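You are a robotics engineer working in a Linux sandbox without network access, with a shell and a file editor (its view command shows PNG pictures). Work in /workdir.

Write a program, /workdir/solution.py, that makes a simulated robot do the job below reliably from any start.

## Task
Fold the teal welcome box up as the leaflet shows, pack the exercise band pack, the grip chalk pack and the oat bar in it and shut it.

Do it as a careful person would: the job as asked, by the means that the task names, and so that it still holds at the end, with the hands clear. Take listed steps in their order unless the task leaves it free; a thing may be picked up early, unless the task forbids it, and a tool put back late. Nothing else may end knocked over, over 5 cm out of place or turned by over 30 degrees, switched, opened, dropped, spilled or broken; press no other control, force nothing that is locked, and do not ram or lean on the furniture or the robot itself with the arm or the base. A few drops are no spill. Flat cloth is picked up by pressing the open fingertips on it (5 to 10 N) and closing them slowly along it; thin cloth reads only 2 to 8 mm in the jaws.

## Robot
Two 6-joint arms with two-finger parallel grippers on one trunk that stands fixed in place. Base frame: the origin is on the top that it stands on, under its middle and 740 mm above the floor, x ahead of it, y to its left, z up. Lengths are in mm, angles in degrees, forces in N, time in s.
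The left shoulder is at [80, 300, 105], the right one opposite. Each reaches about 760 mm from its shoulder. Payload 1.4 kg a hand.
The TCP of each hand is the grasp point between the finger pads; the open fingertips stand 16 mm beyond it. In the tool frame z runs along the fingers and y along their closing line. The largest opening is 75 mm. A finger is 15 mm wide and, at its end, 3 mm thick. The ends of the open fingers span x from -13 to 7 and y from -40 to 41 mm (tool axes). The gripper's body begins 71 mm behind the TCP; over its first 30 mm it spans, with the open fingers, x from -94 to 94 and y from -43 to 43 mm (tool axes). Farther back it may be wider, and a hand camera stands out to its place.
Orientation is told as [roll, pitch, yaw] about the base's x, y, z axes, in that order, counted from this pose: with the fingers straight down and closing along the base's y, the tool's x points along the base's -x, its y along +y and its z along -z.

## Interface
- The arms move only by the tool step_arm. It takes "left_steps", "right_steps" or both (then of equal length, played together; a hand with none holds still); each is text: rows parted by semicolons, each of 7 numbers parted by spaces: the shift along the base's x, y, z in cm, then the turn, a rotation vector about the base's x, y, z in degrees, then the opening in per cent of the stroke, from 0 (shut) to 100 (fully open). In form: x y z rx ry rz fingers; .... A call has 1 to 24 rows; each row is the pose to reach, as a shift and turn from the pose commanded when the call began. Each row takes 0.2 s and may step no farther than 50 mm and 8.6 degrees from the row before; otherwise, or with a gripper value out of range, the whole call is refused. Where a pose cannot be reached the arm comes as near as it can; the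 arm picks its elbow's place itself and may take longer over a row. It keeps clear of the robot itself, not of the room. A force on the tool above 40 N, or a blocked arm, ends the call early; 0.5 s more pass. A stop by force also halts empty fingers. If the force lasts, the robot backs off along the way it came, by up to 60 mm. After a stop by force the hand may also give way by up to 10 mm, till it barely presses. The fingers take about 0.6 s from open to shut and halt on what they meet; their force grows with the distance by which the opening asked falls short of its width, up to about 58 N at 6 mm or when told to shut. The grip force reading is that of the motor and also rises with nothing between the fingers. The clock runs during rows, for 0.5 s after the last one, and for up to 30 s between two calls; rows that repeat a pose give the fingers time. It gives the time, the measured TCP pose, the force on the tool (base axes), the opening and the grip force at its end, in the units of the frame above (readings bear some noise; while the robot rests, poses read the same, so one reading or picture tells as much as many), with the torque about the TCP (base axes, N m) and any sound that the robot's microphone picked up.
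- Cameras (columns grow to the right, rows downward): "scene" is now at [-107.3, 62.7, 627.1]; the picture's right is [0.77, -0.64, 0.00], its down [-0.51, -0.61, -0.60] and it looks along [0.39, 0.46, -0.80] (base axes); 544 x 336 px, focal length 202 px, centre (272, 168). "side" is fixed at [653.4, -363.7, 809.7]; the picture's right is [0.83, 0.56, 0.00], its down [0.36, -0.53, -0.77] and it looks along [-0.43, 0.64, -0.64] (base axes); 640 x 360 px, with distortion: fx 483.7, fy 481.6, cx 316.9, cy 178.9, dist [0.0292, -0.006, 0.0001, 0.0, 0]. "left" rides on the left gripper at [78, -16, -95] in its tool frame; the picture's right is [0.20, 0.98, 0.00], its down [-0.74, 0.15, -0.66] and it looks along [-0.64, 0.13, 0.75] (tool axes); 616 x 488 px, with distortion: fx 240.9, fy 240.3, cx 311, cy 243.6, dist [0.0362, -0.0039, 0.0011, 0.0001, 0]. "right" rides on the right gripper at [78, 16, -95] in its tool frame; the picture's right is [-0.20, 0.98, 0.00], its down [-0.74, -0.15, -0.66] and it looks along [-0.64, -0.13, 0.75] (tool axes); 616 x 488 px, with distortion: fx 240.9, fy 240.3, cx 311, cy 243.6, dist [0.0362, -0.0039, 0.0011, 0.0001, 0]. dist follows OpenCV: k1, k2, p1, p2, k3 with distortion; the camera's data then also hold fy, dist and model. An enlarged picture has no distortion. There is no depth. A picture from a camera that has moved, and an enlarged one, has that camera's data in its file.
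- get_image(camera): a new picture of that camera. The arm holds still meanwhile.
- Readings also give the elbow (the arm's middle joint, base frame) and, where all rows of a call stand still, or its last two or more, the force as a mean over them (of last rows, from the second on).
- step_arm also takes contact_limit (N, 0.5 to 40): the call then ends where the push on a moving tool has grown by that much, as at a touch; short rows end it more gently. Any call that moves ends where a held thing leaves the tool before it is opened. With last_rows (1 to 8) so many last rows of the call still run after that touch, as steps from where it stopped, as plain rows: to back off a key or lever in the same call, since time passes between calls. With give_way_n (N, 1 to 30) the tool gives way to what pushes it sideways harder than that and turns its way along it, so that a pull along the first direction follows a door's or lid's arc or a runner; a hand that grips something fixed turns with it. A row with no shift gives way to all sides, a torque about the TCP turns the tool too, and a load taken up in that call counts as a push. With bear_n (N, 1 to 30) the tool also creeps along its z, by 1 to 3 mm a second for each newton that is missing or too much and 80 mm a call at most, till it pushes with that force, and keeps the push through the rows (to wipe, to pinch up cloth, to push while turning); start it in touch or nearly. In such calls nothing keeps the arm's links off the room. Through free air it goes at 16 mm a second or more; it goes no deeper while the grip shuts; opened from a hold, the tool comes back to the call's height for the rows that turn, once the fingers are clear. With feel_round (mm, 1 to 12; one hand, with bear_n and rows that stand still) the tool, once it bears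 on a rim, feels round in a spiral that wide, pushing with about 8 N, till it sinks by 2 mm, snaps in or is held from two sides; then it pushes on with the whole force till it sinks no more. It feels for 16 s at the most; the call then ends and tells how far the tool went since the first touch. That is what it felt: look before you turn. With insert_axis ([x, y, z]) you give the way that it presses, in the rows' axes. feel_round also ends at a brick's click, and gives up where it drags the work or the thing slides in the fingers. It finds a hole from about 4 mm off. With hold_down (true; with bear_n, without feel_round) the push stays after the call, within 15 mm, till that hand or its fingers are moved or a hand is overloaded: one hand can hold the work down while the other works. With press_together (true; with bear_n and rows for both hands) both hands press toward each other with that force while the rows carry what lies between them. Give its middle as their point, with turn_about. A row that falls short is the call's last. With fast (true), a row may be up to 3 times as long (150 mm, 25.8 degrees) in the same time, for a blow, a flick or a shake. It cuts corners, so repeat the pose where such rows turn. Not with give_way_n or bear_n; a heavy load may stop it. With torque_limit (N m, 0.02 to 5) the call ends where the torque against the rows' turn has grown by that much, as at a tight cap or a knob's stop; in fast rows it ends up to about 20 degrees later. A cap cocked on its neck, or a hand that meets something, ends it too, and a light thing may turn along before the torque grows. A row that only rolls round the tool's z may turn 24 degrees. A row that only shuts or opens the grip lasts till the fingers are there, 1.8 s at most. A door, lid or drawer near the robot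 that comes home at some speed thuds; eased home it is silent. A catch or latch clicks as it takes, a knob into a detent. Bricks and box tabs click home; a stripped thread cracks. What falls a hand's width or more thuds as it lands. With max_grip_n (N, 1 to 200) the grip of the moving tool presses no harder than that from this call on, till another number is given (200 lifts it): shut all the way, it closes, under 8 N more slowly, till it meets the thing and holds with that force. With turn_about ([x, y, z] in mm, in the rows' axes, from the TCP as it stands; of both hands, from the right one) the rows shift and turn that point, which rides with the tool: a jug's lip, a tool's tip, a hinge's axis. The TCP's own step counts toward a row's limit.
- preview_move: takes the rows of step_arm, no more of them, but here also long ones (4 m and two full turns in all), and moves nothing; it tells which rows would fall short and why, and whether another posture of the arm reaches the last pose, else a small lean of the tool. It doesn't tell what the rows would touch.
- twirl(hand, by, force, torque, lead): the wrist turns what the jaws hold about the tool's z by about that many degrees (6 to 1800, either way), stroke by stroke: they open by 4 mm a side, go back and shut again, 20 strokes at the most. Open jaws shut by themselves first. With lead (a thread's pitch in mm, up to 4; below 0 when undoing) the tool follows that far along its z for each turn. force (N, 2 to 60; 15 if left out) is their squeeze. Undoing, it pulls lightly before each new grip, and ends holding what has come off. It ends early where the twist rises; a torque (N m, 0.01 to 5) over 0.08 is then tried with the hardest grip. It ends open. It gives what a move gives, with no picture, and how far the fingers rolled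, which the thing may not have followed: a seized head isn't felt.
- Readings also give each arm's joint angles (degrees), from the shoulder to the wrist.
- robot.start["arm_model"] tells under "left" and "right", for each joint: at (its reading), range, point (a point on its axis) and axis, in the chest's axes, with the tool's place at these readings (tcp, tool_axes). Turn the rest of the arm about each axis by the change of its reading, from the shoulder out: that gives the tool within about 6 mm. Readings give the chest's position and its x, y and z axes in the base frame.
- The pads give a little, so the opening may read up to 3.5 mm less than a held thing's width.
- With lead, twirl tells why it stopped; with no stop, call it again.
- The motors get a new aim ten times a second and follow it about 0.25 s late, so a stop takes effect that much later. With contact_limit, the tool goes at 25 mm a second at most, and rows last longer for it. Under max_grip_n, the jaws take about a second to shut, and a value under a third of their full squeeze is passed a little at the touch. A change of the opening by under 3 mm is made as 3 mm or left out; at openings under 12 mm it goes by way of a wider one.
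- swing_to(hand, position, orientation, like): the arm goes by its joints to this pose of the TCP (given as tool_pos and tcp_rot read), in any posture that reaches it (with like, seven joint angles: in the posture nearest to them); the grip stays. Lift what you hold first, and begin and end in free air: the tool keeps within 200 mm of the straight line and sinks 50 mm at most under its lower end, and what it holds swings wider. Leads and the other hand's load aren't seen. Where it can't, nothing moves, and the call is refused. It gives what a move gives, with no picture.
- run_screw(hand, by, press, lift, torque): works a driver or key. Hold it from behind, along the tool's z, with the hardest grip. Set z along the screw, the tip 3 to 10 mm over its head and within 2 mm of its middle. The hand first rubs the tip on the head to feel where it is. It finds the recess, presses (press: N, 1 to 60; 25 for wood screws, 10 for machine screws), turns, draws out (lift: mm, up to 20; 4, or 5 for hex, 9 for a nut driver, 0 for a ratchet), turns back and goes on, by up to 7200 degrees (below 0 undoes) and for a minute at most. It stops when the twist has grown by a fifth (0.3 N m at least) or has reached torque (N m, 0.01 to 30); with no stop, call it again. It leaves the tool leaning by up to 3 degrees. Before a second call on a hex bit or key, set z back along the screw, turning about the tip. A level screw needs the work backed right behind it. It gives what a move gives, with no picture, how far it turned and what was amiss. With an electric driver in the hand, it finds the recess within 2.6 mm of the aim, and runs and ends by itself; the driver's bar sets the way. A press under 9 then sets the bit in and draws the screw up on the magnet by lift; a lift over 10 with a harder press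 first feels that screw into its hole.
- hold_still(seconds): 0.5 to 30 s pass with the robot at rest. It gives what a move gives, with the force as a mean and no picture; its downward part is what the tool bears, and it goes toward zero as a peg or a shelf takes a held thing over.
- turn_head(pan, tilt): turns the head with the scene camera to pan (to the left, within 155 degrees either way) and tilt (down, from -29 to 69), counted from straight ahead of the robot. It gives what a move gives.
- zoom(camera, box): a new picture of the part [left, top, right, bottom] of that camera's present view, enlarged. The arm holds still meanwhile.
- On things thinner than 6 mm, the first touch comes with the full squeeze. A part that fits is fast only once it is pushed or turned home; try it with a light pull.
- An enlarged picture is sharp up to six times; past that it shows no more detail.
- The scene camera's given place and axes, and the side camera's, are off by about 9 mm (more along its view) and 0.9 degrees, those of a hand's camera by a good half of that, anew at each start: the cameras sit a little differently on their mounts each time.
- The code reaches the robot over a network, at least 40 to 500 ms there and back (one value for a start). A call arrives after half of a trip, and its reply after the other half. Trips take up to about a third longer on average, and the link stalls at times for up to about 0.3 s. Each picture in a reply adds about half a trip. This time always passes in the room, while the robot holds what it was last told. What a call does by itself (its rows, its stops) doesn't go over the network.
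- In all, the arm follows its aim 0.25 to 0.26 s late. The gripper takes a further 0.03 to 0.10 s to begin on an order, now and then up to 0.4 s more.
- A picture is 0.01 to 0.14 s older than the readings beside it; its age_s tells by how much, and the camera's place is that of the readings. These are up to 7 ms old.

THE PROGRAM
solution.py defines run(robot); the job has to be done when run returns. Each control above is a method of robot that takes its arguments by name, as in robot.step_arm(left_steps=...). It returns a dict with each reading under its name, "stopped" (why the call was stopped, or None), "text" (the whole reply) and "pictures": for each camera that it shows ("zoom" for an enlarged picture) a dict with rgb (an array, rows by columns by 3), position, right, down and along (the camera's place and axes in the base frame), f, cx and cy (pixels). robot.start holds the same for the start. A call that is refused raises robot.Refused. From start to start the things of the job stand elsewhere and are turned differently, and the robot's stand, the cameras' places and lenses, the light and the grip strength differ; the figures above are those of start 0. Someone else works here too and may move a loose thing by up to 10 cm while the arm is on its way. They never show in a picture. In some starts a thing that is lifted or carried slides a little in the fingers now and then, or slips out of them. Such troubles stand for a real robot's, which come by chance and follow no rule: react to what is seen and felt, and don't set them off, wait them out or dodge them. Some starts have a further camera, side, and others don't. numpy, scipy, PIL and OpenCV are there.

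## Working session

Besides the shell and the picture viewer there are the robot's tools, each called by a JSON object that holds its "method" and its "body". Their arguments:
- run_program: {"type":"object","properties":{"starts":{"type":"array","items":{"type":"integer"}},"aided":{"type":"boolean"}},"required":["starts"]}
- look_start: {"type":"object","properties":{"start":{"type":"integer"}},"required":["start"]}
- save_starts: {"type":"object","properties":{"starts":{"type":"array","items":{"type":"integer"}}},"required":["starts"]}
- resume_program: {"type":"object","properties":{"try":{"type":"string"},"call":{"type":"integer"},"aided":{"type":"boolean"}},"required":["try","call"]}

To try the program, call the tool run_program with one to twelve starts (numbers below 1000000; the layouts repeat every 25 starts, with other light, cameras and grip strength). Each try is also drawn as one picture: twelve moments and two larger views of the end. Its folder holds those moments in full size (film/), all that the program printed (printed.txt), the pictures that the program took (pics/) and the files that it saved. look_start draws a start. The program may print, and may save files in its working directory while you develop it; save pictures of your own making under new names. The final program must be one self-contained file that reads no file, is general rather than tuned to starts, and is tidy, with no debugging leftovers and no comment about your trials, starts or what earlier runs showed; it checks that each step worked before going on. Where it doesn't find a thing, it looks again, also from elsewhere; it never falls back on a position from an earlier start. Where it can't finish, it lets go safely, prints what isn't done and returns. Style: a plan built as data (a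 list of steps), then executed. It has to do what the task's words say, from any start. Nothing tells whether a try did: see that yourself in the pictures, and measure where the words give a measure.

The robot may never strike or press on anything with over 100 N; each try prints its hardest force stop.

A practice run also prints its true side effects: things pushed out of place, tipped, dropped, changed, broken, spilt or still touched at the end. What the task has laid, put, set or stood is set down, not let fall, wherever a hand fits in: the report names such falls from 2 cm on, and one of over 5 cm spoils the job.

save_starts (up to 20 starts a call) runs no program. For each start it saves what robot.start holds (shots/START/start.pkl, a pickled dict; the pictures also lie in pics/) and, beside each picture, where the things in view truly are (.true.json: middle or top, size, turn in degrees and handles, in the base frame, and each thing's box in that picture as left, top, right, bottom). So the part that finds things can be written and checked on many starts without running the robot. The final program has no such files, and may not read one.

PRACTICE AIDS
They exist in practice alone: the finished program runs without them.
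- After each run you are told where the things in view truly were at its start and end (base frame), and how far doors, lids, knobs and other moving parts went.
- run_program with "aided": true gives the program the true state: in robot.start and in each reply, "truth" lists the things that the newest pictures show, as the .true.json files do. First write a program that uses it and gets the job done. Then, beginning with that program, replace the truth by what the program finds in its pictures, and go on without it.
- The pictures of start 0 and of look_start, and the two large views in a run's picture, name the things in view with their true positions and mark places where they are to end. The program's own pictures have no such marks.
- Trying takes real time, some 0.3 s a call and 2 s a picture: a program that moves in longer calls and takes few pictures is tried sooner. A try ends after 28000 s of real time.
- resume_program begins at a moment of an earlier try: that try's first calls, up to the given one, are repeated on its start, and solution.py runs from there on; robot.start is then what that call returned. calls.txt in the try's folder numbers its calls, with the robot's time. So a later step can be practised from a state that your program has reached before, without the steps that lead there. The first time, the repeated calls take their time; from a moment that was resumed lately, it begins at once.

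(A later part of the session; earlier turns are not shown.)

{"method": "run_program", "body": {"starts": [76,77,78,79,80,81,82,83,84,85,86,87]}}

```text
start 76: the program ran to its end; ended at 1326 s after 566 calls; force stops 0; side effects: none; picture: runs/078_start76/film.png
truly, at the start (base frame, mm): teal welcome box middle [198.0, 163.0, 2.0], turned 104.0 degrees; exercise band pack middle [50.0, 468.0, 17.0], turned 94.0 degrees; teal welcome box inside top [194.0, 162.0, 3.0], turned 104.0 degrees; grip chalk pack middle [140.0, 469.0, 17.0], turned 91.0 degrees; oat bar middle [225.0, 469.0, 16.0], turned 87.0 degrees; teal welcome box right front ear middle [252.0, 288.0, 2.0], turned to -0.0 degrees (shut 90.0, open 0.0); teal welcome box front wall middle [279.0, 183.0, 2.0], turned to 0.0 degrees (shut 90.0, open 0.0); teal welcome box right outer wall middle [170.0, 277.0, 2.0], turned to -0.0 degrees (shut 90.0, open 0.0); teal welcome box left front ear middle [304.0, 77.0, 2.0], turned to -0.0 degrees (shut 90.0, open 0.0); teal welcome box right wall top middle [162.0, 308.0, 2.0], turned to 0.0 degrees (shut 90.0, open 0.0); teal welcome box right inner wall middle [155.0, 339.0, 2.0], turned to 0.0 degrees (shut 90.0, open 0.0); teal welcome box left outer wall middle [227.0, 49.0, 2.0], turned to -0.0 degrees (shut 90.0, open 0.0); welcome box board middle [145.0, 469.0, 4.0], turned 90.0 degrees; teal welcome box right back ear middle [93.0, 249.0, 2.0], turned to 0.0 degrees (shut 90.0, open 0.0); teal welcome box back wall middle [118.0, 143.0, 2.0], turned to -0.0 degrees (shut 90.0, open 0.0); teal welcome box left wall top middle [234.0, 17.0, 2.0], turned to 0.0 degrees (shut 90.0, open 0.0)
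truly, at the end (base frame, mm): teal welcome box middle [248.0, 5.0, 2.0], turned -90.0 degrees; exercise band pack middle [251.0, 11.0, 12.0], turned -89.0 degrees; teal welcome box inside top [252.0, 5.0, 3.0], turned -90.0 degrees; grip chalk pack middle [251.0, 8.0, 29.0], turned -90.0 degrees; oat bar middle [248.0, 9.0, 45.0], turned -89.0 degrees; welcome box board middle [145.0, 469.0, 4.0], turned 90.0 degrees; teal welcome box left wall top middle [247.0, 90.0, 60.0], turned to 88.2 degrees (shut 90.0, open 0.0); teal welcome box left outer wall middle [247.0, 93.0, 31.0], turned to 89.5 degrees (shut 90.0, open 0.0); teal welcome box left front ear middle [217.0, 90.0, 29.0], turned to 89.5 degrees (shut 90.0, open 0.0); teal welcome box left back ear middle [277.0, 90.0, 29.0], turned to 89.5 degrees (shut 90.0, open 0.0); teal welcome box left inner wall middle [247.0, 86.0, 31.0], turned to 91.1 degrees (shut 90.0, open 0.0); teal welcome box right wall top middle [248.0, -80.0, 60.0], turned to 89.7 degrees (shut 90.0, open 0.0); teal welcome box right outer wall middle [248.0, -84.0, 31.0], turned to 89.5 degrees (shut 90.0, open 0.0); teal welcome box left lid wing middle [248.0, 77.0, 37.0], turned to 103.1 degrees (shut 90.0, open 0.0); teal welcome box right front ear middle [218.0, -80.0, 29.0], turned to 89.7 degrees (shut 90.0, open 0.0); teal welcome box right inner wall middle [248.0, -77.0, 31.0], turned to 89.6 degrees (shut 90.0, open 0.0)
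truly, parts that move: teal welcome box right front ear turns from 90 (shut) to 0 (open) degrees: -0 at the start, -8.2 to 157.6 on the way, 89.7 at the end; teal welcome box front wall turns from 90 (shut) to 0 (open) degrees: 0 at the start, 0 to 140.4 on the way, 89.2 at the end; teal welcome box right outer wall turns from 90 (shut) to 0 (open) degrees: -0 at the start, -0 to 90.5 on the way, 89.5 at the end; teal welcome box left front ear turns from 90 (shut) to 0 (open) degrees: -0 at the start, -8.2 to 156.5 on the way, 89.5 at the end; teal welcome box right wall top turns from 90 (shut) to 0 (open) degrees: 0 at the start, 0 to 98.1 on the way, 89.7 at the end; teal welcome box right inner wall turns from 90 (shut) to 0 (open) degrees: 0 at the start, 0 to 105.3 on the way, 89.6 at the end; teal welcome box left outer wall turns from 90 (shut) to 0 (open) degrees: -0 at the start, -0.5 to 90.6 on the way, 89.5 at the end; teal welcome box right back ear turns from 90 (shut) to 0 (open) degrees: 0 at the start, 0 to 159.4 on the way, 89.7 at the end
The box is folded, packed and shut.

start 77: the program ran to its end; ended at 1449 s after 570 calls; force stops 0; side effects: none; picture: runs/078_start77/film.png
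truly, at the start (base frame, mm): teal welcome box middle [234.0, 227.0, 2.0], turned 75.0 degrees; exercise band pack middle [53.0, 546.0, 17.0], turned 121.0 degrees; teal welcome box inside top [230.0, 228.0, 3.0], turned 75.0 degrees; grip chalk pack middle [133.0, 587.0, 17.0], turned 117.0 degrees; oat bar middle [209.0, 626.0, 16.0], turned 114.0 degrees; teal welcome box right front ear middle [341.0, 310.0, 2.0], turned to -0.0 degrees (shut 90.0, open 0.0); teal welcome box front wall middle [314.0, 205.0, 2.0], turned to 0.0 degrees (shut 90.0, open 0.0); teal welcome box right outer wall middle [265.0, 340.0, 2.0], turned to -0.0 degrees (shut 90.0, open 0.0); teal welcome box right wall top middle [274.0, 372.0, 2.0], turned to 0.0 degrees (shut 90.0, open 0.0); teal welcome box right inner wall middle [282.0, 402.0, 2.0], turned to 0.0 degrees (shut 90.0, open 0.0); teal welcome box right back ear middle [184.0, 353.0, 2.0], turned to 0.0 degrees (shut 90.0, open 0.0); teal welcome box left front ear middle [284.0, 101.0, 2.0], turned to -0.0 degrees (shut 90.0, open 0.0); teal welcome box back wall middle [154.0, 249.0, 2.0], turned to -0.0 degrees (shut 90.0, open 0.0); teal welcome box left outer wall middle [203.0, 114.0, 2.0], turned to -0.0 degrees (shut 90.0, open 0.0); teal welcome box left wall top middle [194.0, 82.0, 2.0], turned to 0.0 degrees (shut 90.0, open 0.0); teal welcome box right lid wing middle [101.0, 365.0, 2.0], turned to 0.0 degrees (shut 90.0, open 0.0)
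truly, at the end (base frame, mm): teal welcome box middle [250.0, 0.0, 2.0], turned -89.0 degrees; exercise band pack middle [252.0, 6.0, 12.0], turned -89.0 degrees; teal welcome box inside top [254.0, 0.0, 3.0], turned -89.0 degrees; grip chalk pack middle [252.0, 4.0, 29.0], turned -90.0 degrees; oat bar middle [254.0, 0.0, 45.0], turned -89.0 degrees; teal welcome box left wall top middle [249.0, 85.0, 60.0], turned to 88.3 degrees (shut 90.0, open 0.0); teal welcome box right wall top middle [251.0, -85.0, 60.0], turned to 89.6 degrees (shut 90.0, open 0.0); teal welcome box left outer wall middle [249.0, 89.0, 31.0], turned to 89.5 degrees (shut 90.0, open 0.0); teal welcome box right outer wall middle [251.0, -89.0, 31.0], turned to 89.5 degrees (shut 90.0, open 0.0); teal welcome box left front ear middle [218.0, 85.0, 29.0], turned to 89.5 degrees (shut 90.0, open 0.0); teal welcome box right front ear middle [220.0, -85.0, 29.0], turned to 89.6 degrees (shut 90.0, open 0.0); teal welcome box left inner wall middle [249.0, 81.0, 31.0], turned to 91.0 degrees (shut 90.0, open 0.0); teal welcome box left back ear middle [279.0, 85.0, 29.0], turned to 89.5 degrees (shut 90.0, open 0.0); teal welcome box right inner wall middle [251.0, -81.0, 31.0], turned to 89.7 degrees (shut 90.0, open 0.0); teal welcome box right back ear middle [280.0, -85.0, 29.0], turned to 89.8 degrees (shut 90.0, open 0.0); teal welcome box left lid wing middle [250.0, 72.0, 37.0], turned to 103.2 degrees (shut 90.0, open 0.0)
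truly, parts that move: teal welcome box right front ear turns from 90 (shut) to 0 (open) degrees: -0 at the start, -8.7 to 157.2 on the way, 89.6 at the end; teal welcome box front wall turns from 90 (shut) to 0 (open) degrees: 0 at the start, 0 to 140.6 on the way, 89.2 at the end; teal welcome box right outer wall turns from 90 (shut) to 0 (open) degrees: -0 at the start, -0.1 to 90.6 on the way, 89.5 at the end; teal welcome box right wall top turns from 90 (shut) to 0 (open) degrees: 0 at the start, 0 to 99.1 on the way, 89.6 at the end; teal welcome box right inner wall turns from 90 (shut) to 0 (open) degrees: 0 at the start, 0 to 107.9 on the way, 89.7 at the end; teal welcome box right back ear turns from 90 (shut) to 0 (open) degrees: 0 at the start, 0 to 159.9 on the way, 89.8 at the end; teal welcome box left front ear turns from 90 (shut) to 0 (open) degrees: -0 at the start, -8.7 to 156.3 on the way, 89.5 at the end; teal welcome box back wall turns from 90 (shut) to 0 (open) degrees: -0 at the start, -0.1 to 133.5 on the way, 91.2 at the end
Could not pack the grip chalk pack: the grip chalk pack is not in the jaws.
The box is folded, packed and shut.

start 78: the program ran to its end; ended at 1398 s after 551 calls; force stops 0; side effects: none; picture: runs/078_start78/film.png
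truly, at the start (base frame, mm): teal welcome box middle [229.0, 235.0, 2.0], turned 101.0 degrees; exercise band pack middle [30.0, 503.0, 17.0], turned 116.0 degrees; teal welcome box inside top [225.0, 234.0, 3.0], turned 101.0 degrees; grip chalk pack middle [113.0, 537.0, 17.0], turned 112.0 degrees; oat bar middle [192.0, 569.0, 16.0], turned 109.0 degrees; teal welcome box front wall middle [310.0, 251.0, 2.0], turned to 0.0 degrees (shut 90.0, open 0.0); teal welcome box right front ear middle [288.0, 358.0, 2.0], turned to -0.0 degrees (shut 90.0, open 0.0); teal welcome box left front ear middle [330.0, 144.0, 2.0], turned to -0.0 degrees (shut 90.0, open 0.0); teal welcome box right outer wall middle [206.0, 351.0, 2.0], turned to -0.0 degrees (shut 90.0, open 0.0); teal welcome box right wall top middle [200.0, 382.0, 2.0], turned to 0.0 degrees (shut 90.0, open 0.0); teal welcome box left outer wall middle [252.0, 120.0, 2.0], turned to -0.0 degrees (shut 90.0, open 0.0); teal welcome box right inner wall middle [194.0, 413.0, 2.0], turned to 0.0 degrees (shut 90.0, open 0.0); teal welcome box left wall top middle [258.0, 88.0, 2.0], turned to 0.0 degrees (shut 90.0, open 0.0); teal welcome box back wall middle [148.0, 219.0, 2.0], turned to -0.0 degrees (shut 90.0, open 0.0); teal welcome box left inner wall middle [264.0, 57.0, 2.0], turned to 0.0 degrees (shut 90.0, open 0.0); teal welcome box right back ear middle [128.0, 326.0, 2.0], turned to 0.0 degrees (shut 90.0, open 0.0)
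truly, at the end (base frame, mm): teal welcome box middle [253.0, 0.0, 2.0], turned -90.0 degrees; exercise band pack middle [254.0, 0.0, 12.0], turned -89.0 degrees; teal welcome box inside top [257.0, 0.0, 3.0], turned -90.0 degrees; grip chalk pack middle [253.0, 4.0, 29.0], turned -90.0 degrees; oat bar middle [253.0, 1.0, 45.0], turned -90.0 degrees; welcome box board middle [118.0, 539.0, 4.0], turned 112.0 degrees; teal welcome box right wall top middle [253.0, -85.0, 60.0], turned to 89.5 degrees (shut 90.0, open 0.0); teal welcome box right outer wall middle [253.0, -89.0, 31.0], turned to 89.5 degrees (shut 90.0, open 0.0); teal welcome box left wall top middle [252.0, 85.0, 60.0], turned to 87.0 degrees (shut 90.0, open 0.0); teal welcome box left outer wall middle [252.0, 89.0, 31.0], turned to 89.5 degrees (shut 90.0, open 0.0); teal welcome box right front ear middle [222.0, -85.0, 29.0], turned to 89.5 degrees (shut 90.0, open 0.0); teal welcome box left front ear middle [222.0, 85.0, 29.0], turned to 89.5 degrees (shut 90.0, open 0.0); teal welcome box right inner wall middle [253.0, -81.0, 31.0], turned to 89.8 degrees (shut 90.0, open 0.0); teal welcome box right back ear middle [282.0, -85.0, 29.0], turned to 89.6 degrees (shut 90.0, open 0.0); teal welcome box left inner wall middle [252.0, 81.0, 31.0], turned to 92.3 degrees (shut 90.0, open 0.0); teal welcome box left back ear middle [282.0, 85.0, 29.0], turned to 89.5 degrees (shut 90.0, open 0.0)
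truly, parts that move: teal welcome box front wall turns from 90 (shut) to 0 (open) degrees: 0 at the start, 0 to 140.6 on the way, 89.3 at the end; teal welcome box right front ear turns from 90 (shut) to 0 (open) degrees: -0 at the start, -8.6 to 156.5 on the way, 89.5 at the end; teal welcome box left front ear turns from 90 (shut) to 0 (open) degrees: -0 at the start, -8.6 to 156.6 on the way, 89.5 at the end; teal welcome box right outer wall turns from 90 (shut) to 0 (open) degrees: -0 at the start, -0 to 90.6 on the way, 89.5 at the end; teal welcome box right wall top turns from 90 (shut) to 0 (open) degrees: 0 at the start, 0 to 98.1 on the way, 89.5 at the end; teal welcome box left outer wall turns from 90 (shut) to 0 (open) degrees: -0 at the start, -0.5 to 90.6 on the way, 89.5 at the end; teal welcome box right inner wall turns from 90 (shut) to 0 (open) degrees: 0 at the start, 0 to 108.4 on the way, 89.8 at the end; teal welcome box left wall top turns from 90 (shut) to 0 (open) degrees: 0 at the start, 0 to 94.1 on the way, 87 at the end
The box is folded, packed and shut.

start 79: the program ran to its end; ended at 1473 s after 589 calls; force stops 0; side effects: none; picture: runs/078_start79/film.png
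truly, at the start (base frame, mm): teal welcome box middle [201.0, 206.0, 2.0], turned 94.0 degrees; exercise band pack middle [58.0, 532.0, 17.0], turned 112.0 degrees; teal welcome box inside top [197.0, 206.0, 3.0], turned 94.0 degrees; grip chalk pack middle [143.0, 560.0, 17.0], turned 108.0 degrees; oat bar middle [224.0, 586.0, 16.0], turned 105.0 degrees; teal welcome box right front ear middle [275.0, 320.0, 2.0], turned to -0.0 degrees (shut 90.0, open 0.0); teal welcome box front wall middle [283.0, 212.0, 2.0], turned to 0.0 degrees (shut 90.0, open 0.0); teal welcome box right outer wall middle [193.0, 323.0, 2.0], turned to -0.0 degrees (shut 90.0, open 0.0); teal welcome box right wall top middle [191.0, 356.0, 2.0], turned to 0.0 degrees (shut 90.0, open 0.0); teal welcome box left front ear middle [289.0, 103.0, 2.0], turned to -0.0 degrees (shut 90.0, open 0.0); teal welcome box right inner wall middle [189.0, 387.0, 2.0], turned to 0.0 degrees (shut 90.0, open 0.0); teal welcome box left outer wall middle [209.0, 89.0, 2.0], turned to -0.0 degrees (shut 90.0, open 0.0); teal welcome box right back ear middle [112.0, 309.0, 2.0], turned to 0.0 degrees (shut 90.0, open 0.0); teal welcome box back wall middle [118.0, 201.0, 2.0], turned to -0.0 degrees (shut 90.0, open 0.0); teal welcome box left wall top middle [211.0, 57.0, 2.0], turned to 0.0 degrees (shut 90.0, open 0.0); teal welcome box left inner wall middle [213.0, 25.0, 2.0], turned to 0.0 degrees (shut 90.0, open 0.0)
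truly, at the end (base frame, mm): teal welcome box middle [251.0, -1.0, 2.0], turned -91.0 degrees; exercise band pack middle [253.0, 2.0, 12.0], turned -92.0 degrees; teal welcome box inside top [255.0, -1.0, 3.0], turned -91.0 degrees; grip chalk pack middle [252.0, 13.0, 29.0], turned -91.0 degrees; oat bar middle [251.0, 7.0, 45.0], turned -92.0 degrees; welcome box board middle [148.0, 562.0, 4.0], turned 108.0 degrees; teal welcome box right wall top middle [249.0, -86.0, 60.0], turned to 88.8 degrees (shut 90.0, open 0.0); teal welcome box right outer wall middle [248.0, -89.0, 31.0], turned to 89.5 degrees (shut 90.0, open 0.0); teal welcome box left wall top middle [253.0, 84.0, 60.0], turned to 88.0 degrees (shut 90.0, open 0.0); teal welcome box left outer wall middle [253.0, 88.0, 31.0], turned to 89.5 degrees (shut 90.0, open 0.0); teal welcome box right front ear middle [218.0, -85.0, 29.0], turned to 89.9 degrees (shut 90.0, open 0.0); teal welcome box left front ear middle [222.0, 85.0, 29.0], turned to 89.5 degrees (shut 90.0, open 0.0); teal welcome box right back ear middle [278.0, -87.0, 29.0], turned to 90.0 degrees (shut 90.0, open 0.0); teal welcome box right inner wall middle [249.0, -82.0, 31.0], turned to 90.5 degrees (shut 90.0, open 0.0); teal welcome box left inner wall middle [253.0, 80.0, 31.0], turned to 91.3 degrees (shut 90.0, open 0.0); teal welcome box left back ear middle [282.0, 83.0, 29.0], turned to 89.5 degrees (shut 90.0, open 0.0)
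truly, parts that move: teal welcome box right front ear turns from 90 (shut) to 0 (open) degrees: -0 at the start, -8.1 to 158.5 on the way, 89.9 at the end; teal welcome box front wall turns from 90 (shut) to 0 (open) degrees: 0 at the start, 0 to 140.4 on the way, 89.4 at the end; teal welcome box right outer wall turns from 90 (shut) to 0 (open) degrees: -0 at the start, -0 to 90.5 on the way, 89.5 at the end; teal welcome box right wall top turns from 90 (shut) to 0 (open) degrees: 0 at the start, 0 to 98.2 on the way, 88.8 at the end; teal welcome box left front ear turns from 90 (shut) to 0 (open) degrees: -0 at the start, -8.1 to 154.7 on the way, 89.5 at the end; teal welcome box right inner wall turns from 90 (shut) to 0 (open) degrees: 0 at the start, 0 to 108.2 on the way, 90.5 at the end; teal welcome box left outer wall turns from 90 (shut) to 0 (open) degrees: -0 at the start, -0.5 to 90.5 on the way, 89.5 at the end; teal welcome box right back ear turns from 90 (shut) to 0 (open) degrees: 0 at the start, 0 to 159.3 on the way, 90 at the end
Could not pack the exercise band pack: the exercise band pack is not in the jaws.
The box is folded, packed and shut.

start 80: the program ran to its end; ended at 1285 s after 548 calls; force stops 0; side effects: none; picture: runs/078_start80/film.png
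truly, at the start (base frame, mm): teal welcome box middle [226.0, 240.0, 2.0], turned 105.0 degrees; exercise band pack middle [10.0, 559.0, 17.0], turned 103.0 degrees; teal welcome box inside top [222.0, 239.0, 3.0], turned 105.0 degrees; grip chalk pack middle [99.0, 573.0, 17.0], turned 99.0 degrees; oat bar middle [183.0, 587.0, 16.0], turned 96.0 degrees; teal welcome box front wall middle [305.0, 262.0, 2.0], turned to 0.0 degrees (shut 90.0, open 0.0); teal welcome box right front ear middle [275.0, 366.0, 2.0], turned to -0.0 degrees (shut 90.0, open 0.0); teal welcome box left front ear middle [333.0, 157.0, 2.0], turned to -0.0 degrees (shut 90.0, open 0.0); teal welcome box right outer wall middle [194.0, 353.0, 2.0], turned to -0.0 degrees (shut 90.0, open 0.0); teal welcome box left outer wall middle [257.0, 126.0, 2.0], turned to -0.0 degrees (shut 90.0, open 0.0); teal welcome box right wall top middle [186.0, 384.0, 2.0], turned to 0.0 degrees (shut 90.0, open 0.0); teal welcome box left wall top middle [265.0, 95.0, 2.0], turned to 0.0 degrees (shut 90.0, open 0.0); teal welcome box right inner wall middle [177.0, 415.0, 2.0], turned to 0.0 degrees (shut 90.0, open 0.0); teal welcome box left inner wall middle [274.0, 65.0, 2.0], turned to 0.0 degrees (shut 90.0, open 0.0); teal welcome box back wall middle [145.0, 218.0, 2.0], turned to -0.0 degrees (shut 90.0, open 0.0); teal welcome box right back ear middle [118.0, 323.0, 2.0], turned to 0.0 degrees (shut 90.0, open 0.0)
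truly, at the end (base frame, mm): teal welcome box middle [246.0, 0.0, 2.0], turned -89.0 degrees; exercise band pack middle [246.0, 5.0, 12.0], turned -89.0 degrees; teal welcome box inside top [250.0, 0.0, 3.0], turned -89.0 degrees; grip chalk pack middle [246.0, 6.0, 29.0], turned -89.0 degrees; oat bar middle [246.0, 5.0, 45.0], turned -89.0 degrees; teal welcome box left wall top middle [245.0, 85.0, 60.0], turned to 87.9 degrees (shut 90.0, open 0.0); teal welcome box right wall top middle [248.0, -86.0, 60.0], turned to 88.5 degrees (shut 90.0, open 0.0); teal welcome box left outer wall middle [245.0, 88.0, 31.0], turned to 89.5 degrees (shut 90.0, open 0.0); teal welcome box right outer wall middle [248.0, -89.0, 31.0], turned to 89.5 degrees (shut 90.0, open 0.0); teal welcome box right front ear middle [217.0, -86.0, 29.0], turned to 89.9 degrees (shut 90.0, open 0.0); teal welcome box left front ear middle [214.0, 84.0, 29.0], turned to 89.5 degrees (shut 90.0, open 0.0); teal welcome box left back ear middle [275.0, 85.0, 29.0], turned to 89.5 degrees (shut 90.0, open 0.0); teal welcome box left inner wall middle [245.0, 81.0, 31.0], turned to 91.4 degrees (shut 90.0, open 0.0); teal welcome box right inner wall middle [248.0, -82.0, 31.0], turned to 90.8 degrees (shut 90.0, open 0.0); teal welcome box right back ear middle [278.0, -85.0, 29.0], turned to 90.0 degrees (shut 90.0, open 0.0); teal welcome box right lid wing middle [249.0, -74.0, 36.0], turned to 99.4 degrees (shut 90.0, open 0.0)
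truly, parts that move: teal welcome box front wall turns from 90 (shut) to 0 (open) degrees: 0 at the start, 0 to 140.3 on the way, 89.4 at the end; teal welcome box right front ear turns from 90 (shut) to 0 (open) degrees: -0 at the start, -7.9 to 157.5 on the way, 89.9 at the end; teal welcome box left front ear turns from 90 (shut) to 0 (open) degrees: -0 at the start, -7.9 to 157 on the way, 89.5 at the end; teal welcome box right outer wall turns from 90 (shut) to 0 (open) degrees: -0 at the start, -0 to 90.5 on the way, 89.5 at the end; teal welcome box left outer wall turns from 90 (shut) to 0 (open) degrees: -0 at the start, -0.5 to 90.6 on the way, 89.5 at the end; teal welcome box right wall top turns from 90 (shut) to 0 (open) degrees: 0 at the start, 0 to 98.2 on the way, 88.5 at the end; teal welcome box left wall top turns from 90 (shut) to 0 (open) degrees: 0 at the start, -0.3 to 93 on the way, 87.9 at the end; teal welcome box right inner wall turns from 90 (shut) to 0 (open) degrees: 0 at the start, 0 to 107.9 on the way, 90.8 at the end
The box is folded, packed and shut.

start 81: the program ran to its end; ended at 1643 s after 607 calls; force stops 0; side effects: none; picture: runs/078_start81/film.png
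truly, at the start (base frame, mm): teal welcome box middle [237.0, 194.0, 2.0], turned 80.0 degrees; exercise band pack middle [33.0, 522.0, 17.0], turned 105.0 degrees; teal welcome box inside top [233.0, 195.0, 3.0], turned 80.0 degrees; grip chalk pack middle [121.0, 539.0, 17.0], turned 101.0 degrees; oat bar middle [205.0, 555.0, 16.0], turned 98.0 degrees; teal welcome box right front ear middle [336.0, 287.0, 2.0], turned to -0.0 degrees (shut 90.0, open 0.0); teal welcome box front wall middle [319.0, 180.0, 2.0], turned to -0.0 degrees (shut 90.0, open 0.0); teal welcome box right outer wall middle [257.0, 310.0, 2.0], turned to -0.0 degrees (shut 90.0, open 0.0); teal welcome box right wall top middle [263.0, 342.0, 2.0], turned to 0.0 degrees (shut 90.0, open 0.0); teal welcome box right inner wall middle [268.0, 373.0, 2.0], turned to 0.0 degrees (shut 90.0, open 0.0); teal welcome box right back ear middle [176.0, 315.0, 2.0], turned to 0.0 degrees (shut 90.0, open 0.0); teal welcome box left front ear middle [299.0, 73.0, 2.0], turned to -0.0 degrees (shut 90.0, open 0.0); teal welcome box back wall middle [155.0, 209.0, 2.0], turned to -0.0 degrees (shut 90.0, open 0.0); teal welcome box left outer wall middle [217.0, 79.0, 2.0], turned to -0.0 degrees (shut 90.0, open 0.0); teal welcome box right lid wing middle [92.0, 320.0, 2.0], turned to 0.0 degrees (shut 90.0, open 0.0); teal welcome box left wall top middle [212.0, 47.0, 2.0], turned to 0.0 degrees (shut 90.0, open 0.0)
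truly, at the end (base frame, mm): teal welcome box middle [244.0, -6.0, 2.0], turned -93.0 degrees; exercise band pack middle [253.0, 0.0, 12.0], turned -93.0 degrees; teal welcome box inside top [248.0, -7.0, 3.0], turned -93.0 degrees; grip chalk pack middle [250.0, -2.0, 29.0], turned -93.0 degrees; oat bar middle [249.0, -1.0, 45.0], turned -94.0 degrees; teal welcome box right wall top middle [240.0, -92.0, 60.0], turned to 89.3 degrees (shut 90.0, open 0.0); teal welcome box right outer wall middle [240.0, -95.0, 31.0], turned to 89.5 degrees (shut 90.0, open 0.0); welcome box board middle [126.0, 540.0, 4.0], turned 101.0 degrees; teal welcome box right back ear middle [270.0, -93.0, 29.0], turned to 89.7 degrees (shut 90.0, open 0.0); teal welcome box right front ear middle [209.0, -90.0, 29.0], turned to 89.5 degrees (shut 90.0, open 0.0); teal welcome box right inner wall middle [240.0, -88.0, 31.0], turned to 90.0 degrees (shut 90.0, open 0.0); teal welcome box left wall top middle [248.0, 79.0, 60.0], turned to 87.3 degrees (shut 90.0, open 0.0); teal welcome box left outer wall middle [248.0, 82.0, 31.0], turned to 89.5 degrees (shut 90.0, open 0.0); teal welcome box left front ear middle [217.0, 80.0, 29.0], turned to 89.5 degrees (shut 90.0, open 0.0); teal welcome box left back ear middle [278.0, 77.0, 29.0], turned to 89.5 degrees (shut 90.0, open 0.0); teal welcome box right lid wing middle [241.0, -79.0, 37.0], turned to 103.0 degrees (shut 90.0, open 0.0)
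truly, parts that move: teal welcome box right front ear turns from 90 (shut) to 0 (open) degrees: -0 at the start, -7.7 to 157.3 on the way, 89.5 at the end; teal welcome box front wall turns from 90 (shut) to 0 (open) degrees: -0 at the start, -0 to 140.2 on the way, 89.4 at the end; teal welcome box right outer wall turns from 90 (shut) to 0 (open) degrees: -0 at the start, -0 to 90.5 on the way, 89.5 at the end; teal welcome box right wall top turns from 90 (shut) to 0 (open) degrees: 0 at the start, 0 to 99.1 on the way, 89.3 at the end; teal welcome box right inner wall turns from 90 (shut) to 0 (open) degrees: 0 at the start, 0 to 108.4 on the way, 90 at the end; teal welcome box right back ear turns from 90 (shut) to 0 (open) degrees: 0 at the start, -1.2 to 159.3 on the way, 89.7 at the end; teal welcome box left front ear turns from 90 (shut) to 0 (open) degrees: -0 at the start, -7.7 to 154.9 on the way, 89.5 at the end; teal welcome box back wall turns from 90 (shut) to 0 (open) degrees: -0 at the start, -0 to 135 on the way, 91 at the end
Could not pack the grip chalk pack: the grip chalk pack does not get to the box.
The box is folded, packed and shut.

start 82: the program ran to its end; ended at 1267 s after 550 calls; force stops 0; side effects: none; picture: runs/078_start82/film.png
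truly, at the start (base frame, mm): teal welcome box middle [203.0, 163.0, 2.0], turned 90.0 degrees; exercise band pack middle [30.0, 480.0, 17.0], turned 93.0 degrees; teal welcome box inside top [199.0, 163.0, 3.0], turned 90.0 degrees; grip chalk pack middle [120.0, 479.0, 17.0], turned 89.0 degrees; oat bar middle [205.0, 478.0, 16.0], turned 86.0 degrees; teal welcome box right front ear middle [285.0, 271.0, 2.0], turned to -0.0 degrees (shut 90.0, open 0.0); teal welcome box front wall middle [286.0, 163.0, 2.0], turned to 0.0 degrees (shut 90.0, open 0.0); teal welcome box right outer wall middle [203.0, 280.0, 2.0], turned to -0.0 degrees (shut 90.0, open 0.0); teal welcome box right wall top middle [203.0, 313.0, 2.0], turned to 0.0 degrees (shut 90.0, open 0.0); teal welcome box right inner wall middle [204.0, 345.0, 2.0], turned to 0.0 degrees (shut 90.0, open 0.0); teal welcome box left front ear middle [285.0, 54.0, 2.0], turned to -0.0 degrees (shut 90.0, open 0.0); teal welcome box right back ear middle [122.0, 272.0, 2.0], turned to 0.0 degrees (shut 90.0, open 0.0); teal welcome box back wall middle [120.0, 163.0, 2.0], turned to -0.0 degrees (shut 90.0, open 0.0); teal welcome box left outer wall middle [203.0, 45.0, 2.0], turned to -0.0 degrees (shut 90.0, open 0.0); welcome box board middle [125.0, 479.0, 4.0], turned 89.0 degrees; teal welcome box left inner wall middle [203.0, -19.0, 2.0], turned to 0.0 degrees (shut 90.0, open 0.0)
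truly, at the end (base frame, mm): teal welcome box middle [250.0, -1.0, 2.0], turned -91.0 degrees; exercise band pack middle [250.0, 1.0, 12.0], turned -92.0 degrees; teal welcome box inside top [254.0, -1.0, 3.0], turned -91.0 degrees; grip chalk pack middle [252.0, 7.0, 29.0], turned -91.0 degrees; oat bar middle [253.0, -2.0, 45.0], turned -91.0 degrees; welcome box board middle [125.0, 479.0, 4.0], turned 89.0 degrees; teal welcome box right wall top middle [248.0, -86.0, 60.0], turned to 89.8 degrees (shut 90.0, open 0.0); teal welcome box left wall top middle [252.0, 84.0, 60.0], turned to 87.7 degrees (shut 90.0, open 0.0); teal welcome box right outer wall middle [248.0, -89.0, 31.0], turned to 89.5 degrees (shut 90.0, open 0.0); teal welcome box left outer wall middle [252.0, 88.0, 31.0], turned to 89.5 degrees (shut 90.0, open 0.0); teal welcome box right front ear middle [217.0, -85.0, 29.0], turned to 89.5 degrees (shut 90.0, open 0.0); teal welcome box left front ear middle [221.0, 85.0, 29.0], turned to 89.5 degrees (shut 90.0, open 0.0); teal welcome box right back ear middle [278.0, -87.0, 29.0], turned to 89.6 degrees (shut 90.0, open 0.0); teal welcome box right inner wall middle [248.0, -82.0, 31.0], turned to 89.5 degrees (shut 90.0, open 0.0); teal welcome box left inner wall middle [252.0, 81.0, 31.0], turned to 91.6 degrees (shut 90.0, open 0.0); teal welcome box left back ear middle [282.0, 84.0, 29.0], turned to 89.5 degrees (shut 90.0, open 0.0)
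truly, parts that move: teal welcome box right front ear turns from 90 (shut) to 0 (open) degrees: -0 at the start, -10.8 to 156.1 on the way, 89.5 at the end; teal welcome box front wall turns from 90 (shut) to 0 (open) degrees: 0 at the start, 0 to 141.6 on the way, 89.4 at the end; teal welcome box right outer wall turns from 90 (shut) to 0 (open) degrees: -0 at the start, -0.1 to 90.5 on the way, 89.5 at the end; teal welcome box right wall top turns from 90 (shut) to 0 (open) degrees: 0 at the start, 0 to 98.2 on the way, 89.8 at the end; teal welcome box right inner wall turns from 90 (shut) to 0 (open) degrees: 0 at the start, 0 to 108.2 on the way, 89.5 at the end; teal welcome box left front ear turns from 90 (shut) to 0 (open) degrees: -0 at the start, -10.8 to 156.2 on the way, 89.5 at the end; teal welcome box right back ear turns from 90 (shut) to 0 (open) degrees: 0 at the start, -0.8 to 160.5 on the way, 89.6 at the end; teal welcome box back wall turns from 90 (shut) to 0 (open) degrees: -0 at the start, -0.1 to 134.8 on the way, 91 at the end
The box is folded, packed and shut.

start 83: the program ran to its end; ended at 1402 s after 566 calls; force stops 0; side effects: none; picture: runs/078_start83/film.png
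truly, at the start (base frame, mm): teal welcome box middle [196.0, 227.0, 2.0], turned 74.0 degrees; exercise band pack middle [52.0, 501.0, 17.0], turned 110.0 degrees; teal welcome box inside top [192.0, 228.0, 3.0], turned 74.0 degrees; grip chalk pack middle [138.0, 526.0, 17.0], turned 106.0 degrees; oat bar middle [220.0, 549.0, 16.0], turned 103.0 degrees; teal welcome box right front ear middle [305.0, 308.0, 2.0], turned to -0.0 degrees (shut 90.0, open 0.0); teal welcome box front wall middle [275.0, 203.0, 2.0], turned to 0.0 degrees (shut 90.0, open 0.0); teal welcome box right outer wall middle [229.0, 339.0, 2.0], turned to -0.0 degrees (shut 90.0, open 0.0); teal welcome box right wall top middle [238.0, 370.0, 2.0], turned to 0.0 degrees (shut 90.0, open 0.0); teal welcome box right inner wall middle [247.0, 401.0, 2.0], turned to 0.0 degrees (shut 90.0, open 0.0); teal welcome box left front ear middle [243.0, 99.0, 2.0], turned to -0.0 degrees (shut 90.0, open 0.0); teal welcome box right back ear middle [148.0, 354.0, 2.0], turned to 0.0 degrees (shut 90.0, open 0.0); teal welcome box back wall middle [116.0, 250.0, 2.0], turned to -0.0 degrees (shut 90.0, open 0.0); teal welcome box left outer wall middle [162.0, 114.0, 2.0], turned to -0.0 degrees (shut 90.0, open 0.0); teal welcome box left wall top middle [153.0, 83.0, 2.0], turned to 0.0 degrees (shut 90.0, open 0.0); teal welcome box right lid wing middle [65.0, 368.0, 2.0], turned to 0.0 degrees (shut 90.0, open 0.0)
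truly, at the end (base frame, mm): teal welcome box middle [251.0, -2.0, 2.0], turned -90.0 degrees; exercise band pack middle [252.0, 5.0, 12.0], turned -89.0 degrees; teal welcome box inside top [255.0, -2.0, 3.0], turned -90.0 degrees; grip chalk pack middle [251.0, 9.0, 29.0], turned -89.0 degrees; oat bar middle [254.0, 9.0, 45.0], turned -90.0 degrees; welcome box board middle [143.0, 527.0, 4.0], turned 106.0 degrees; teal welcome box right wall top middle [251.0, -87.0, 60.0], turned to 89.6 degrees (shut 90.0, open 0.0); teal welcome box left wall top middle [250.0, 83.0, 60.0], turned to 87.9 degrees (shut 90.0, open 0.0); teal welcome box right outer wall middle [251.0, -90.0, 31.0], turned to 89.5 degrees (shut 90.0, open 0.0); teal welcome box left outer wall middle [250.0, 87.0, 31.0], turned to 89.5 degrees (shut 90.0, open 0.0); teal welcome box right front ear middle [221.0, -87.0, 29.0], turned to 89.5 degrees (shut 90.0, open 0.0); teal welcome box left front ear middle [220.0, 83.0, 29.0], turned to 89.5 degrees (shut 90.0, open 0.0); teal welcome box right inner wall middle [251.0, -83.0, 31.0], turned to 89.7 degrees (shut 90.0, open 0.0); teal welcome box left inner wall middle [250.0, 80.0, 31.0], turned to 91.4 degrees (shut 90.0, open 0.0); teal welcome box left back ear middle [280.0, 84.0, 29.0], turned to 89.5 degrees (shut 90.0, open 0.0); teal welcome box right back ear middle [281.0, -87.0, 29.0], turned to 89.6 degrees (shut 90.0, open 0.0)
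truly, parts that move: teal welcome box right front ear turns from 90 (shut) to 0 (open) degrees: -0 at the start, -7.5 to 157.3 on the way, 89.5 at the end; teal welcome box front wall turns from 90 (shut) to 0 (open) degrees: 0 at the start, 0 to 140 on the way, 89.4 at the end; teal welcome box right outer wall turns from 90 (shut) to 0 (open) degrees: -0 at the start, -0 to 90.5 on the way, 89.5 at the end; teal welcome box right wall top turns from 90 (shut) to 0 (open) degrees: 0 at the start, 0 to 98.6 on the way, 89.6 at the end; teal welcome box right inner wall turns from 90 (shut) to 0 (open) degrees: 0 at the start, 0 to 108.2 on the way, 89.7 at the end; teal welcome box left front ear turns from 90 (shut) to 0 (open) degrees: -0 at the start, -7.5 to 155.7 on the way, 89.5 at the end; teal welcome box right back ear turns from 90 (shut) to 0 (open) degrees: 0 at the start, -0.8 to 160.9 on the way, 89.6 at the end; teal welcome box back wall turns from 90 (shut) to 0 (open) degrees: -0 at the start, -0 to 134.9 on the way, 91 at the end
The box is folded, packed and shut.

start 84: the program ran to its end; ended at 1697 s after 660 calls; force stops 0; side effects: none; picture: runs/078_start84/film.png
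truly, at the start (base frame, mm): teal welcome box middle [243.0, 197.0, 2.0], turned 80.0 degrees; exercise band pack middle [21.0, 606.0, 17.0], turned 76.0 degrees; teal welcome box inside top [239.0, 198.0, 3.0], turned 80.0 degrees; grip chalk pack middle [106.0, 578.0, 17.0], turned 72.0 degrees; oat bar middle [187.0, 552.0, 16.0], turned 69.0 degrees; teal welcome box right front ear middle [342.0, 290.0, 2.0], turned to -0.0 degrees (shut 90.0, open 0.0); teal welcome box front wall middle [324.0, 183.0, 2.0], turned to -0.0 degrees (shut 90.0, open 0.0); teal welcome box right outer wall middle [263.0, 313.0, 2.0], turned to -0.0 degrees (shut 90.0, open 0.0); teal welcome box right wall top middle [269.0, 345.0, 2.0], turned to 0.0 degrees (shut 90.0, open 0.0); teal welcome box right inner wall middle [275.0, 376.0, 2.0], turned to 0.0 degrees (shut 90.0, open 0.0); teal welcome box right back ear middle [181.0, 318.0, 2.0], turned to 0.0 degrees (shut 90.0, open 0.0); teal welcome box left front ear middle [304.0, 76.0, 2.0], turned to -0.0 degrees (shut 90.0, open 0.0); teal welcome box back wall middle [161.0, 212.0, 2.0], turned to -0.0 degrees (shut 90.0, open 0.0); teal welcome box left outer wall middle [222.0, 82.0, 2.0], turned to -0.0 degrees (shut 90.0, open 0.0); teal welcome box right lid wing middle [98.0, 323.0, 2.0], turned to 0.0 degrees (shut 90.0, open 0.0); teal welcome box left wall top middle [217.0, 50.0, 2.0], turned to 0.0 degrees (shut 90.0, open 0.0)
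truly, at the end (base frame, mm): teal welcome box middle [249.0, -5.0, 2.0], turned -92.0 degrees; exercise band pack middle [252.0, 1.0, 12.0], turned -93.0 degrees; teal welcome box inside top [253.0, -5.0, 3.0], turned -92.0 degrees; grip chalk pack middle [253.0, -6.0, 29.0], turned -92.0 degrees; oat bar middle [257.0, -3.0, 45.0], turned -92.0 degrees; teal welcome box right wall top middle [247.0, -91.0, 60.0], turned to 87.3 degrees (shut 90.0, open 0.0); teal welcome box right outer wall middle [247.0, -94.0, 31.0], turned to 89.5 degrees (shut 90.0, open 0.0); teal welcome box right front ear middle [217.0, -90.0, 29.0], turned to 89.5 degrees (shut 90.0, open 0.0); teal welcome box right back ear middle [277.0, -91.0, 29.0], turned to 89.5 degrees (shut 90.0, open 0.0); teal welcome box right inner wall middle [247.0, -87.0, 31.0], turned to 92.0 degrees (shut 90.0, open 0.0); teal welcome box left wall top middle [252.0, 80.0, 60.0], turned to 87.3 degrees (shut 90.0, open 0.0); teal welcome box left outer wall middle [252.0, 83.0, 31.0], turned to 89.5 degrees (shut 90.0, open 0.0); teal welcome box right lid wing middle [248.0, -78.0, 37.0], turned to 103.1 degrees (shut 90.0, open 0.0); teal welcome box left front ear middle [221.0, 81.0, 29.0], turned to 89.5 degrees (shut 90.0, open 0.0); teal welcome box left inner wall middle [252.0, 76.0, 31.0], turned to 92.0 degrees (shut 90.0, open 0.0); teal welcome box left back ear middle [281.0, 79.0, 29.0], turned to 89.5 degrees (shut 90.0, open 0.0)
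truly, parts that move: teal welcome box right front ear turns from 90 (shut) to 0 (open) degrees: -0 at the start, -7.5 to 152.4 on the way, 89.5 at the end; teal welcome box front wall turns from 90 (shut) to 0 (open) degrees: -0 at the start, -0 to 140.1 on the way, 89.2 at the end; teal welcome box right outer wall turns from 90 (shut) to 0 (open) degrees: -0 at the start, -0 to 90.5 on the way, 89.5 at the end; teal welcome box right wall top turns from 90 (shut) to 0 (open) degrees: 0 at the start, 0 to 98.6 on the way, 87.3 at the end; teal welcome box right inner wall turns from 90 (shut) to 0 (open) degrees: 0 at the start, 0 to 109.8 on the way, 92 at the end; teal welcome box right back ear turns from 90 (shut) to 0 (open) degrees: 0 at the start, 0 to 157.9 on the way, 89.5 at the end; teal welcome box left front ear turns from 90 (shut) to 0 (open) degrees: -0 at the start, -7.5 to 155.9 on the way, 89.5 at the end; teal welcome box back wall turns from 90 (shut) to 0 (open) degrees: -0 at the start, -0.1 to 132.7 on the way, 91.2 at the end
Could not pack the oat bar: the oat bar is not in the jaws.
Could not fold the left wing in: the left wing is not folded far enough.
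Could not shut the lid: the tuck does not go down behind the front wall.
The box is folded, packed and shut.

start 85: the program ran to its end; ended at 1360 s after 562 calls; force stops 0; side effects: none; picture: runs/078_start85/film.png
truly, at the start (base frame, mm): teal welcome box middle [178.0, 208.0, 2.0], turned 90.0 degrees; exercise band pack middle [49.0, 518.0, 17.0], turned 102.0 degrees; teal welcome box inside top [174.0, 208.0, 3.0], turned 90.0 degrees; grip chalk pack middle [138.0, 531.0, 17.0], turned 99.0 degrees; oat bar middle [222.0, 543.0, 16.0], turned 95.0 degrees; teal welcome box right front ear middle [259.0, 317.0, 2.0], turned to -0.0 degrees (shut 90.0, open 0.0); teal welcome box front wall middle [261.0, 208.0, 2.0], turned to 0.0 degrees (shut 90.0, open 0.0); teal welcome box right outer wall middle [178.0, 325.0, 2.0], turned to -0.0 degrees (shut 90.0, open 0.0); teal welcome box right wall top middle [178.0, 358.0, 2.0], turned to 0.0 degrees (shut 90.0, open 0.0); teal welcome box left front ear middle [260.0, 100.0, 2.0], turned to -0.0 degrees (shut 90.0, open 0.0); teal welcome box right inner wall middle [178.0, 390.0, 2.0], turned to 0.0 degrees (shut 90.0, open 0.0); teal welcome box left outer wall middle [179.0, 90.0, 2.0], turned to -0.0 degrees (shut 90.0, open 0.0); teal welcome box right back ear middle [96.0, 316.0, 2.0], turned to 0.0 degrees (shut 90.0, open 0.0); teal welcome box back wall middle [95.0, 208.0, 2.0], turned to -0.0 degrees (shut 90.0, open 0.0); teal welcome box left wall top middle [179.0, 58.0, 2.0], turned to 0.0 degrees (shut 90.0, open 0.0); teal welcome box left inner wall middle [179.0, 26.0, 2.0], turned to 0.0 degrees (shut 90.0, open 0.0)
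truly, at the end (base frame, mm): teal welcome box middle [257.0, 0.0, 2.0], turned -89.0 degrees; exercise band pack middle [256.0, 10.0, 12.0], turned -89.0 degrees; teal welcome box inside top [261.0, 0.0, 3.0], turned -89.0 degrees; grip chalk pack middle [257.0, 13.0, 29.0], turned -89.0 degrees; oat bar middle [257.0, 11.0, 45.0], turned -90.0 degrees; welcome box board middle [143.0, 532.0, 4.0], turned 98.0 degrees; teal welcome box right wall top middle [259.0, -85.0, 60.0], turned to 90.1 degrees (shut 90.0, open 0.0); teal welcome box right outer wall middle [259.0, -88.0, 31.0], turned to 89.5 degrees (shut 90.0, open 0.0); teal welcome box right front ear middle [228.0, -86.0, 29.0], turned to 89.6 degrees (shut 90.0, open 0.0); teal welcome box left wall top middle [255.0, 85.0, 60.0], turned to 88.3 degrees (shut 90.0, open 0.0); teal welcome box left outer wall middle [255.0, 89.0, 31.0], turned to 89.5 degrees (shut 90.0, open 0.0); teal welcome box right inner wall middle [259.0, -81.0, 31.0], turned to 89.2 degrees (shut 90.0, open 0.0); teal welcome box left front ear middle [224.0, 85.0, 29.0], turned to 89.5 degrees (shut 90.0, open 0.0); teal welcome box right back ear middle [289.0, -84.0, 29.0], turned to 89.6 degrees (shut 90.0, open 0.0); teal welcome box left inner wall middle [255.0, 82.0, 31.0], turned to 91.0 degrees (shut 90.0, open 0.0); teal welcome box left back ear middle [285.0, 86.0, 29.0], turned to 89.5 degrees (shut 90.0, open 0.0)
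truly, parts that move: teal welcome box right front ear turns from 90 (shut) to 0 (open) degrees: -0 at the start, -9.2 to 158.2 on the way, 89.6 at the end; teal welcome box front wall turns from 90 (shut) to 0 (open) degrees: 0 at the start, 0 to 140.8 on the way, 89.3 at the end; teal welcome box right outer wall turns from 90 (shut) to 0 (open) degrees: -0 at the start, -0 to 90.5 on the way, 89.5 at the end; teal welcome box right wall top turns from 90 (shut) to 0 (open) degrees: 0 at the start, 0 to 99.1 on the way, 90.1 at the end; teal welcome box left front ear turns from 90 (shut) to 0 (open) degrees: -0 at the start, -9.2 to 155.3 on the way, 89.5 at the end; teal welcome box right inner wall turns from 90 (shut) to 0 (open) degrees: 0 at the start, 0 to 106.6 on the way, 89.2 at the end; teal welcome box left outer wall turns from 90 (shut) to 0 (open) degrees: -0 at the start, -0.6 to 90.6 on the way, 89.5 at the end; teal welcome box right back ear turns from 90 (shut) to 0 (open) degrees: 0 at the start, -0.2 to 159.2 on the way, 89.6 at the end
The box is folded, packed and shut.

start 86: the program ran to its end; ended at 1385 s after 588 calls; force stops 0; side effects: none; picture: runs/078_start86/film.png
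truly, at the start (base frame, mm): teal welcome box middle [215.0, 183.0, 2.0], turned 68.0 degrees; exercise band pack middle [48.0, 537.0, 17.0], turned 117.0 degrees; teal welcome box inside top [211.0, 184.0, 3.0], turned 68.0 degrees; grip chalk pack middle [131.0, 573.0, 17.0], turned 114.0 degrees; oat bar middle [209.0, 606.0, 16.0], turned 110.0 degrees; teal welcome box right front ear middle [331.0, 253.0, 2.0], turned to -0.0 degrees (shut 90.0, open 0.0); teal welcome box right inner wall middle [283.0, 351.0, 2.0], turned to 0.0 degrees (shut 90.0, open 0.0); teal welcome box right wall top middle [271.0, 322.0, 2.0], turned to 0.0 degrees (shut 90.0, open 0.0); teal welcome box right outer wall middle [259.0, 292.0, 2.0], turned to -0.0 degrees (shut 90.0, open 0.0); teal welcome box front wall middle [292.0, 152.0, 2.0], turned to 0.0 degrees (shut 90.0, open 0.0); teal welcome box right back ear middle [180.0, 314.0, 2.0], turned to 0.0 degrees (shut 90.0, open 0.0); teal welcome box back wall middle [138.0, 214.0, 2.0], turned to -0.0 degrees (shut 90.0, open 0.0); teal welcome box left front ear middle [250.0, 52.0, 2.0], turned to -0.0 degrees (shut 90.0, open 0.0); teal welcome box right lid wing middle [99.0, 335.0, 2.0], turned to 0.0 degrees (shut 90.0, open 0.0); teal welcome box left outer wall middle [171.0, 74.0, 2.0], turned to -0.0 degrees (shut 90.0, open 0.0); teal welcome box lid middle [63.0, 244.0, 2.0], turned to -0.0 degrees (shut 90.0, open 0.0)
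truly, at the end (base frame, mm): teal welcome box middle [254.0, -2.0, 2.0], turned -89.0 degrees; exercise band pack middle [256.0, -2.0, 12.0], turned -89.0 degrees; teal welcome box inside top [258.0, -2.0, 3.0], turned -89.0 degrees; grip chalk pack middle [255.0, 9.0, 29.0], turned -89.0 degrees; oat bar middle [254.0, 6.0, 45.0], turned -90.0 degrees; teal welcome box right wall top middle [255.0, -87.0, 60.0], turned to 88.6 degrees (shut 90.0, open 0.0); teal welcome box right outer wall middle [255.0, -90.0, 31.0], turned to 89.5 degrees (shut 90.0, open 0.0); teal welcome box right front ear middle [224.0, -87.0, 29.0], turned to 89.9 degrees (shut 90.0, open 0.0); teal welcome box left wall top middle [252.0, 84.0, 60.0], turned to 88.5 degrees (shut 90.0, open 0.0); teal welcome box right inner wall middle [255.0, -83.0, 31.0], turned to 90.7 degrees (shut 90.0, open 0.0); teal welcome box right back ear middle [285.0, -86.0, 29.0], turned to 90.0 degrees (shut 90.0, open 0.0); teal welcome box left outer wall middle [252.0, 87.0, 31.0], turned to 89.5 degrees (shut 90.0, open 0.0); teal welcome box left front ear middle [222.0, 83.0, 29.0], turned to 89.5 degrees (shut 90.0, open 0.0); teal welcome box right lid wing middle [255.0, -75.0, 36.0], turned to 99.1 degrees (shut 90.0, open 0.0); teal welcome box left back ear middle [282.0, 84.0, 29.0], turned to 89.5 degrees (shut 90.0, open 0.0); teal welcome box left inner wall middle [252.0, 80.0, 31.0], turned to 90.8 degrees (shut 90.0, open 0.0)
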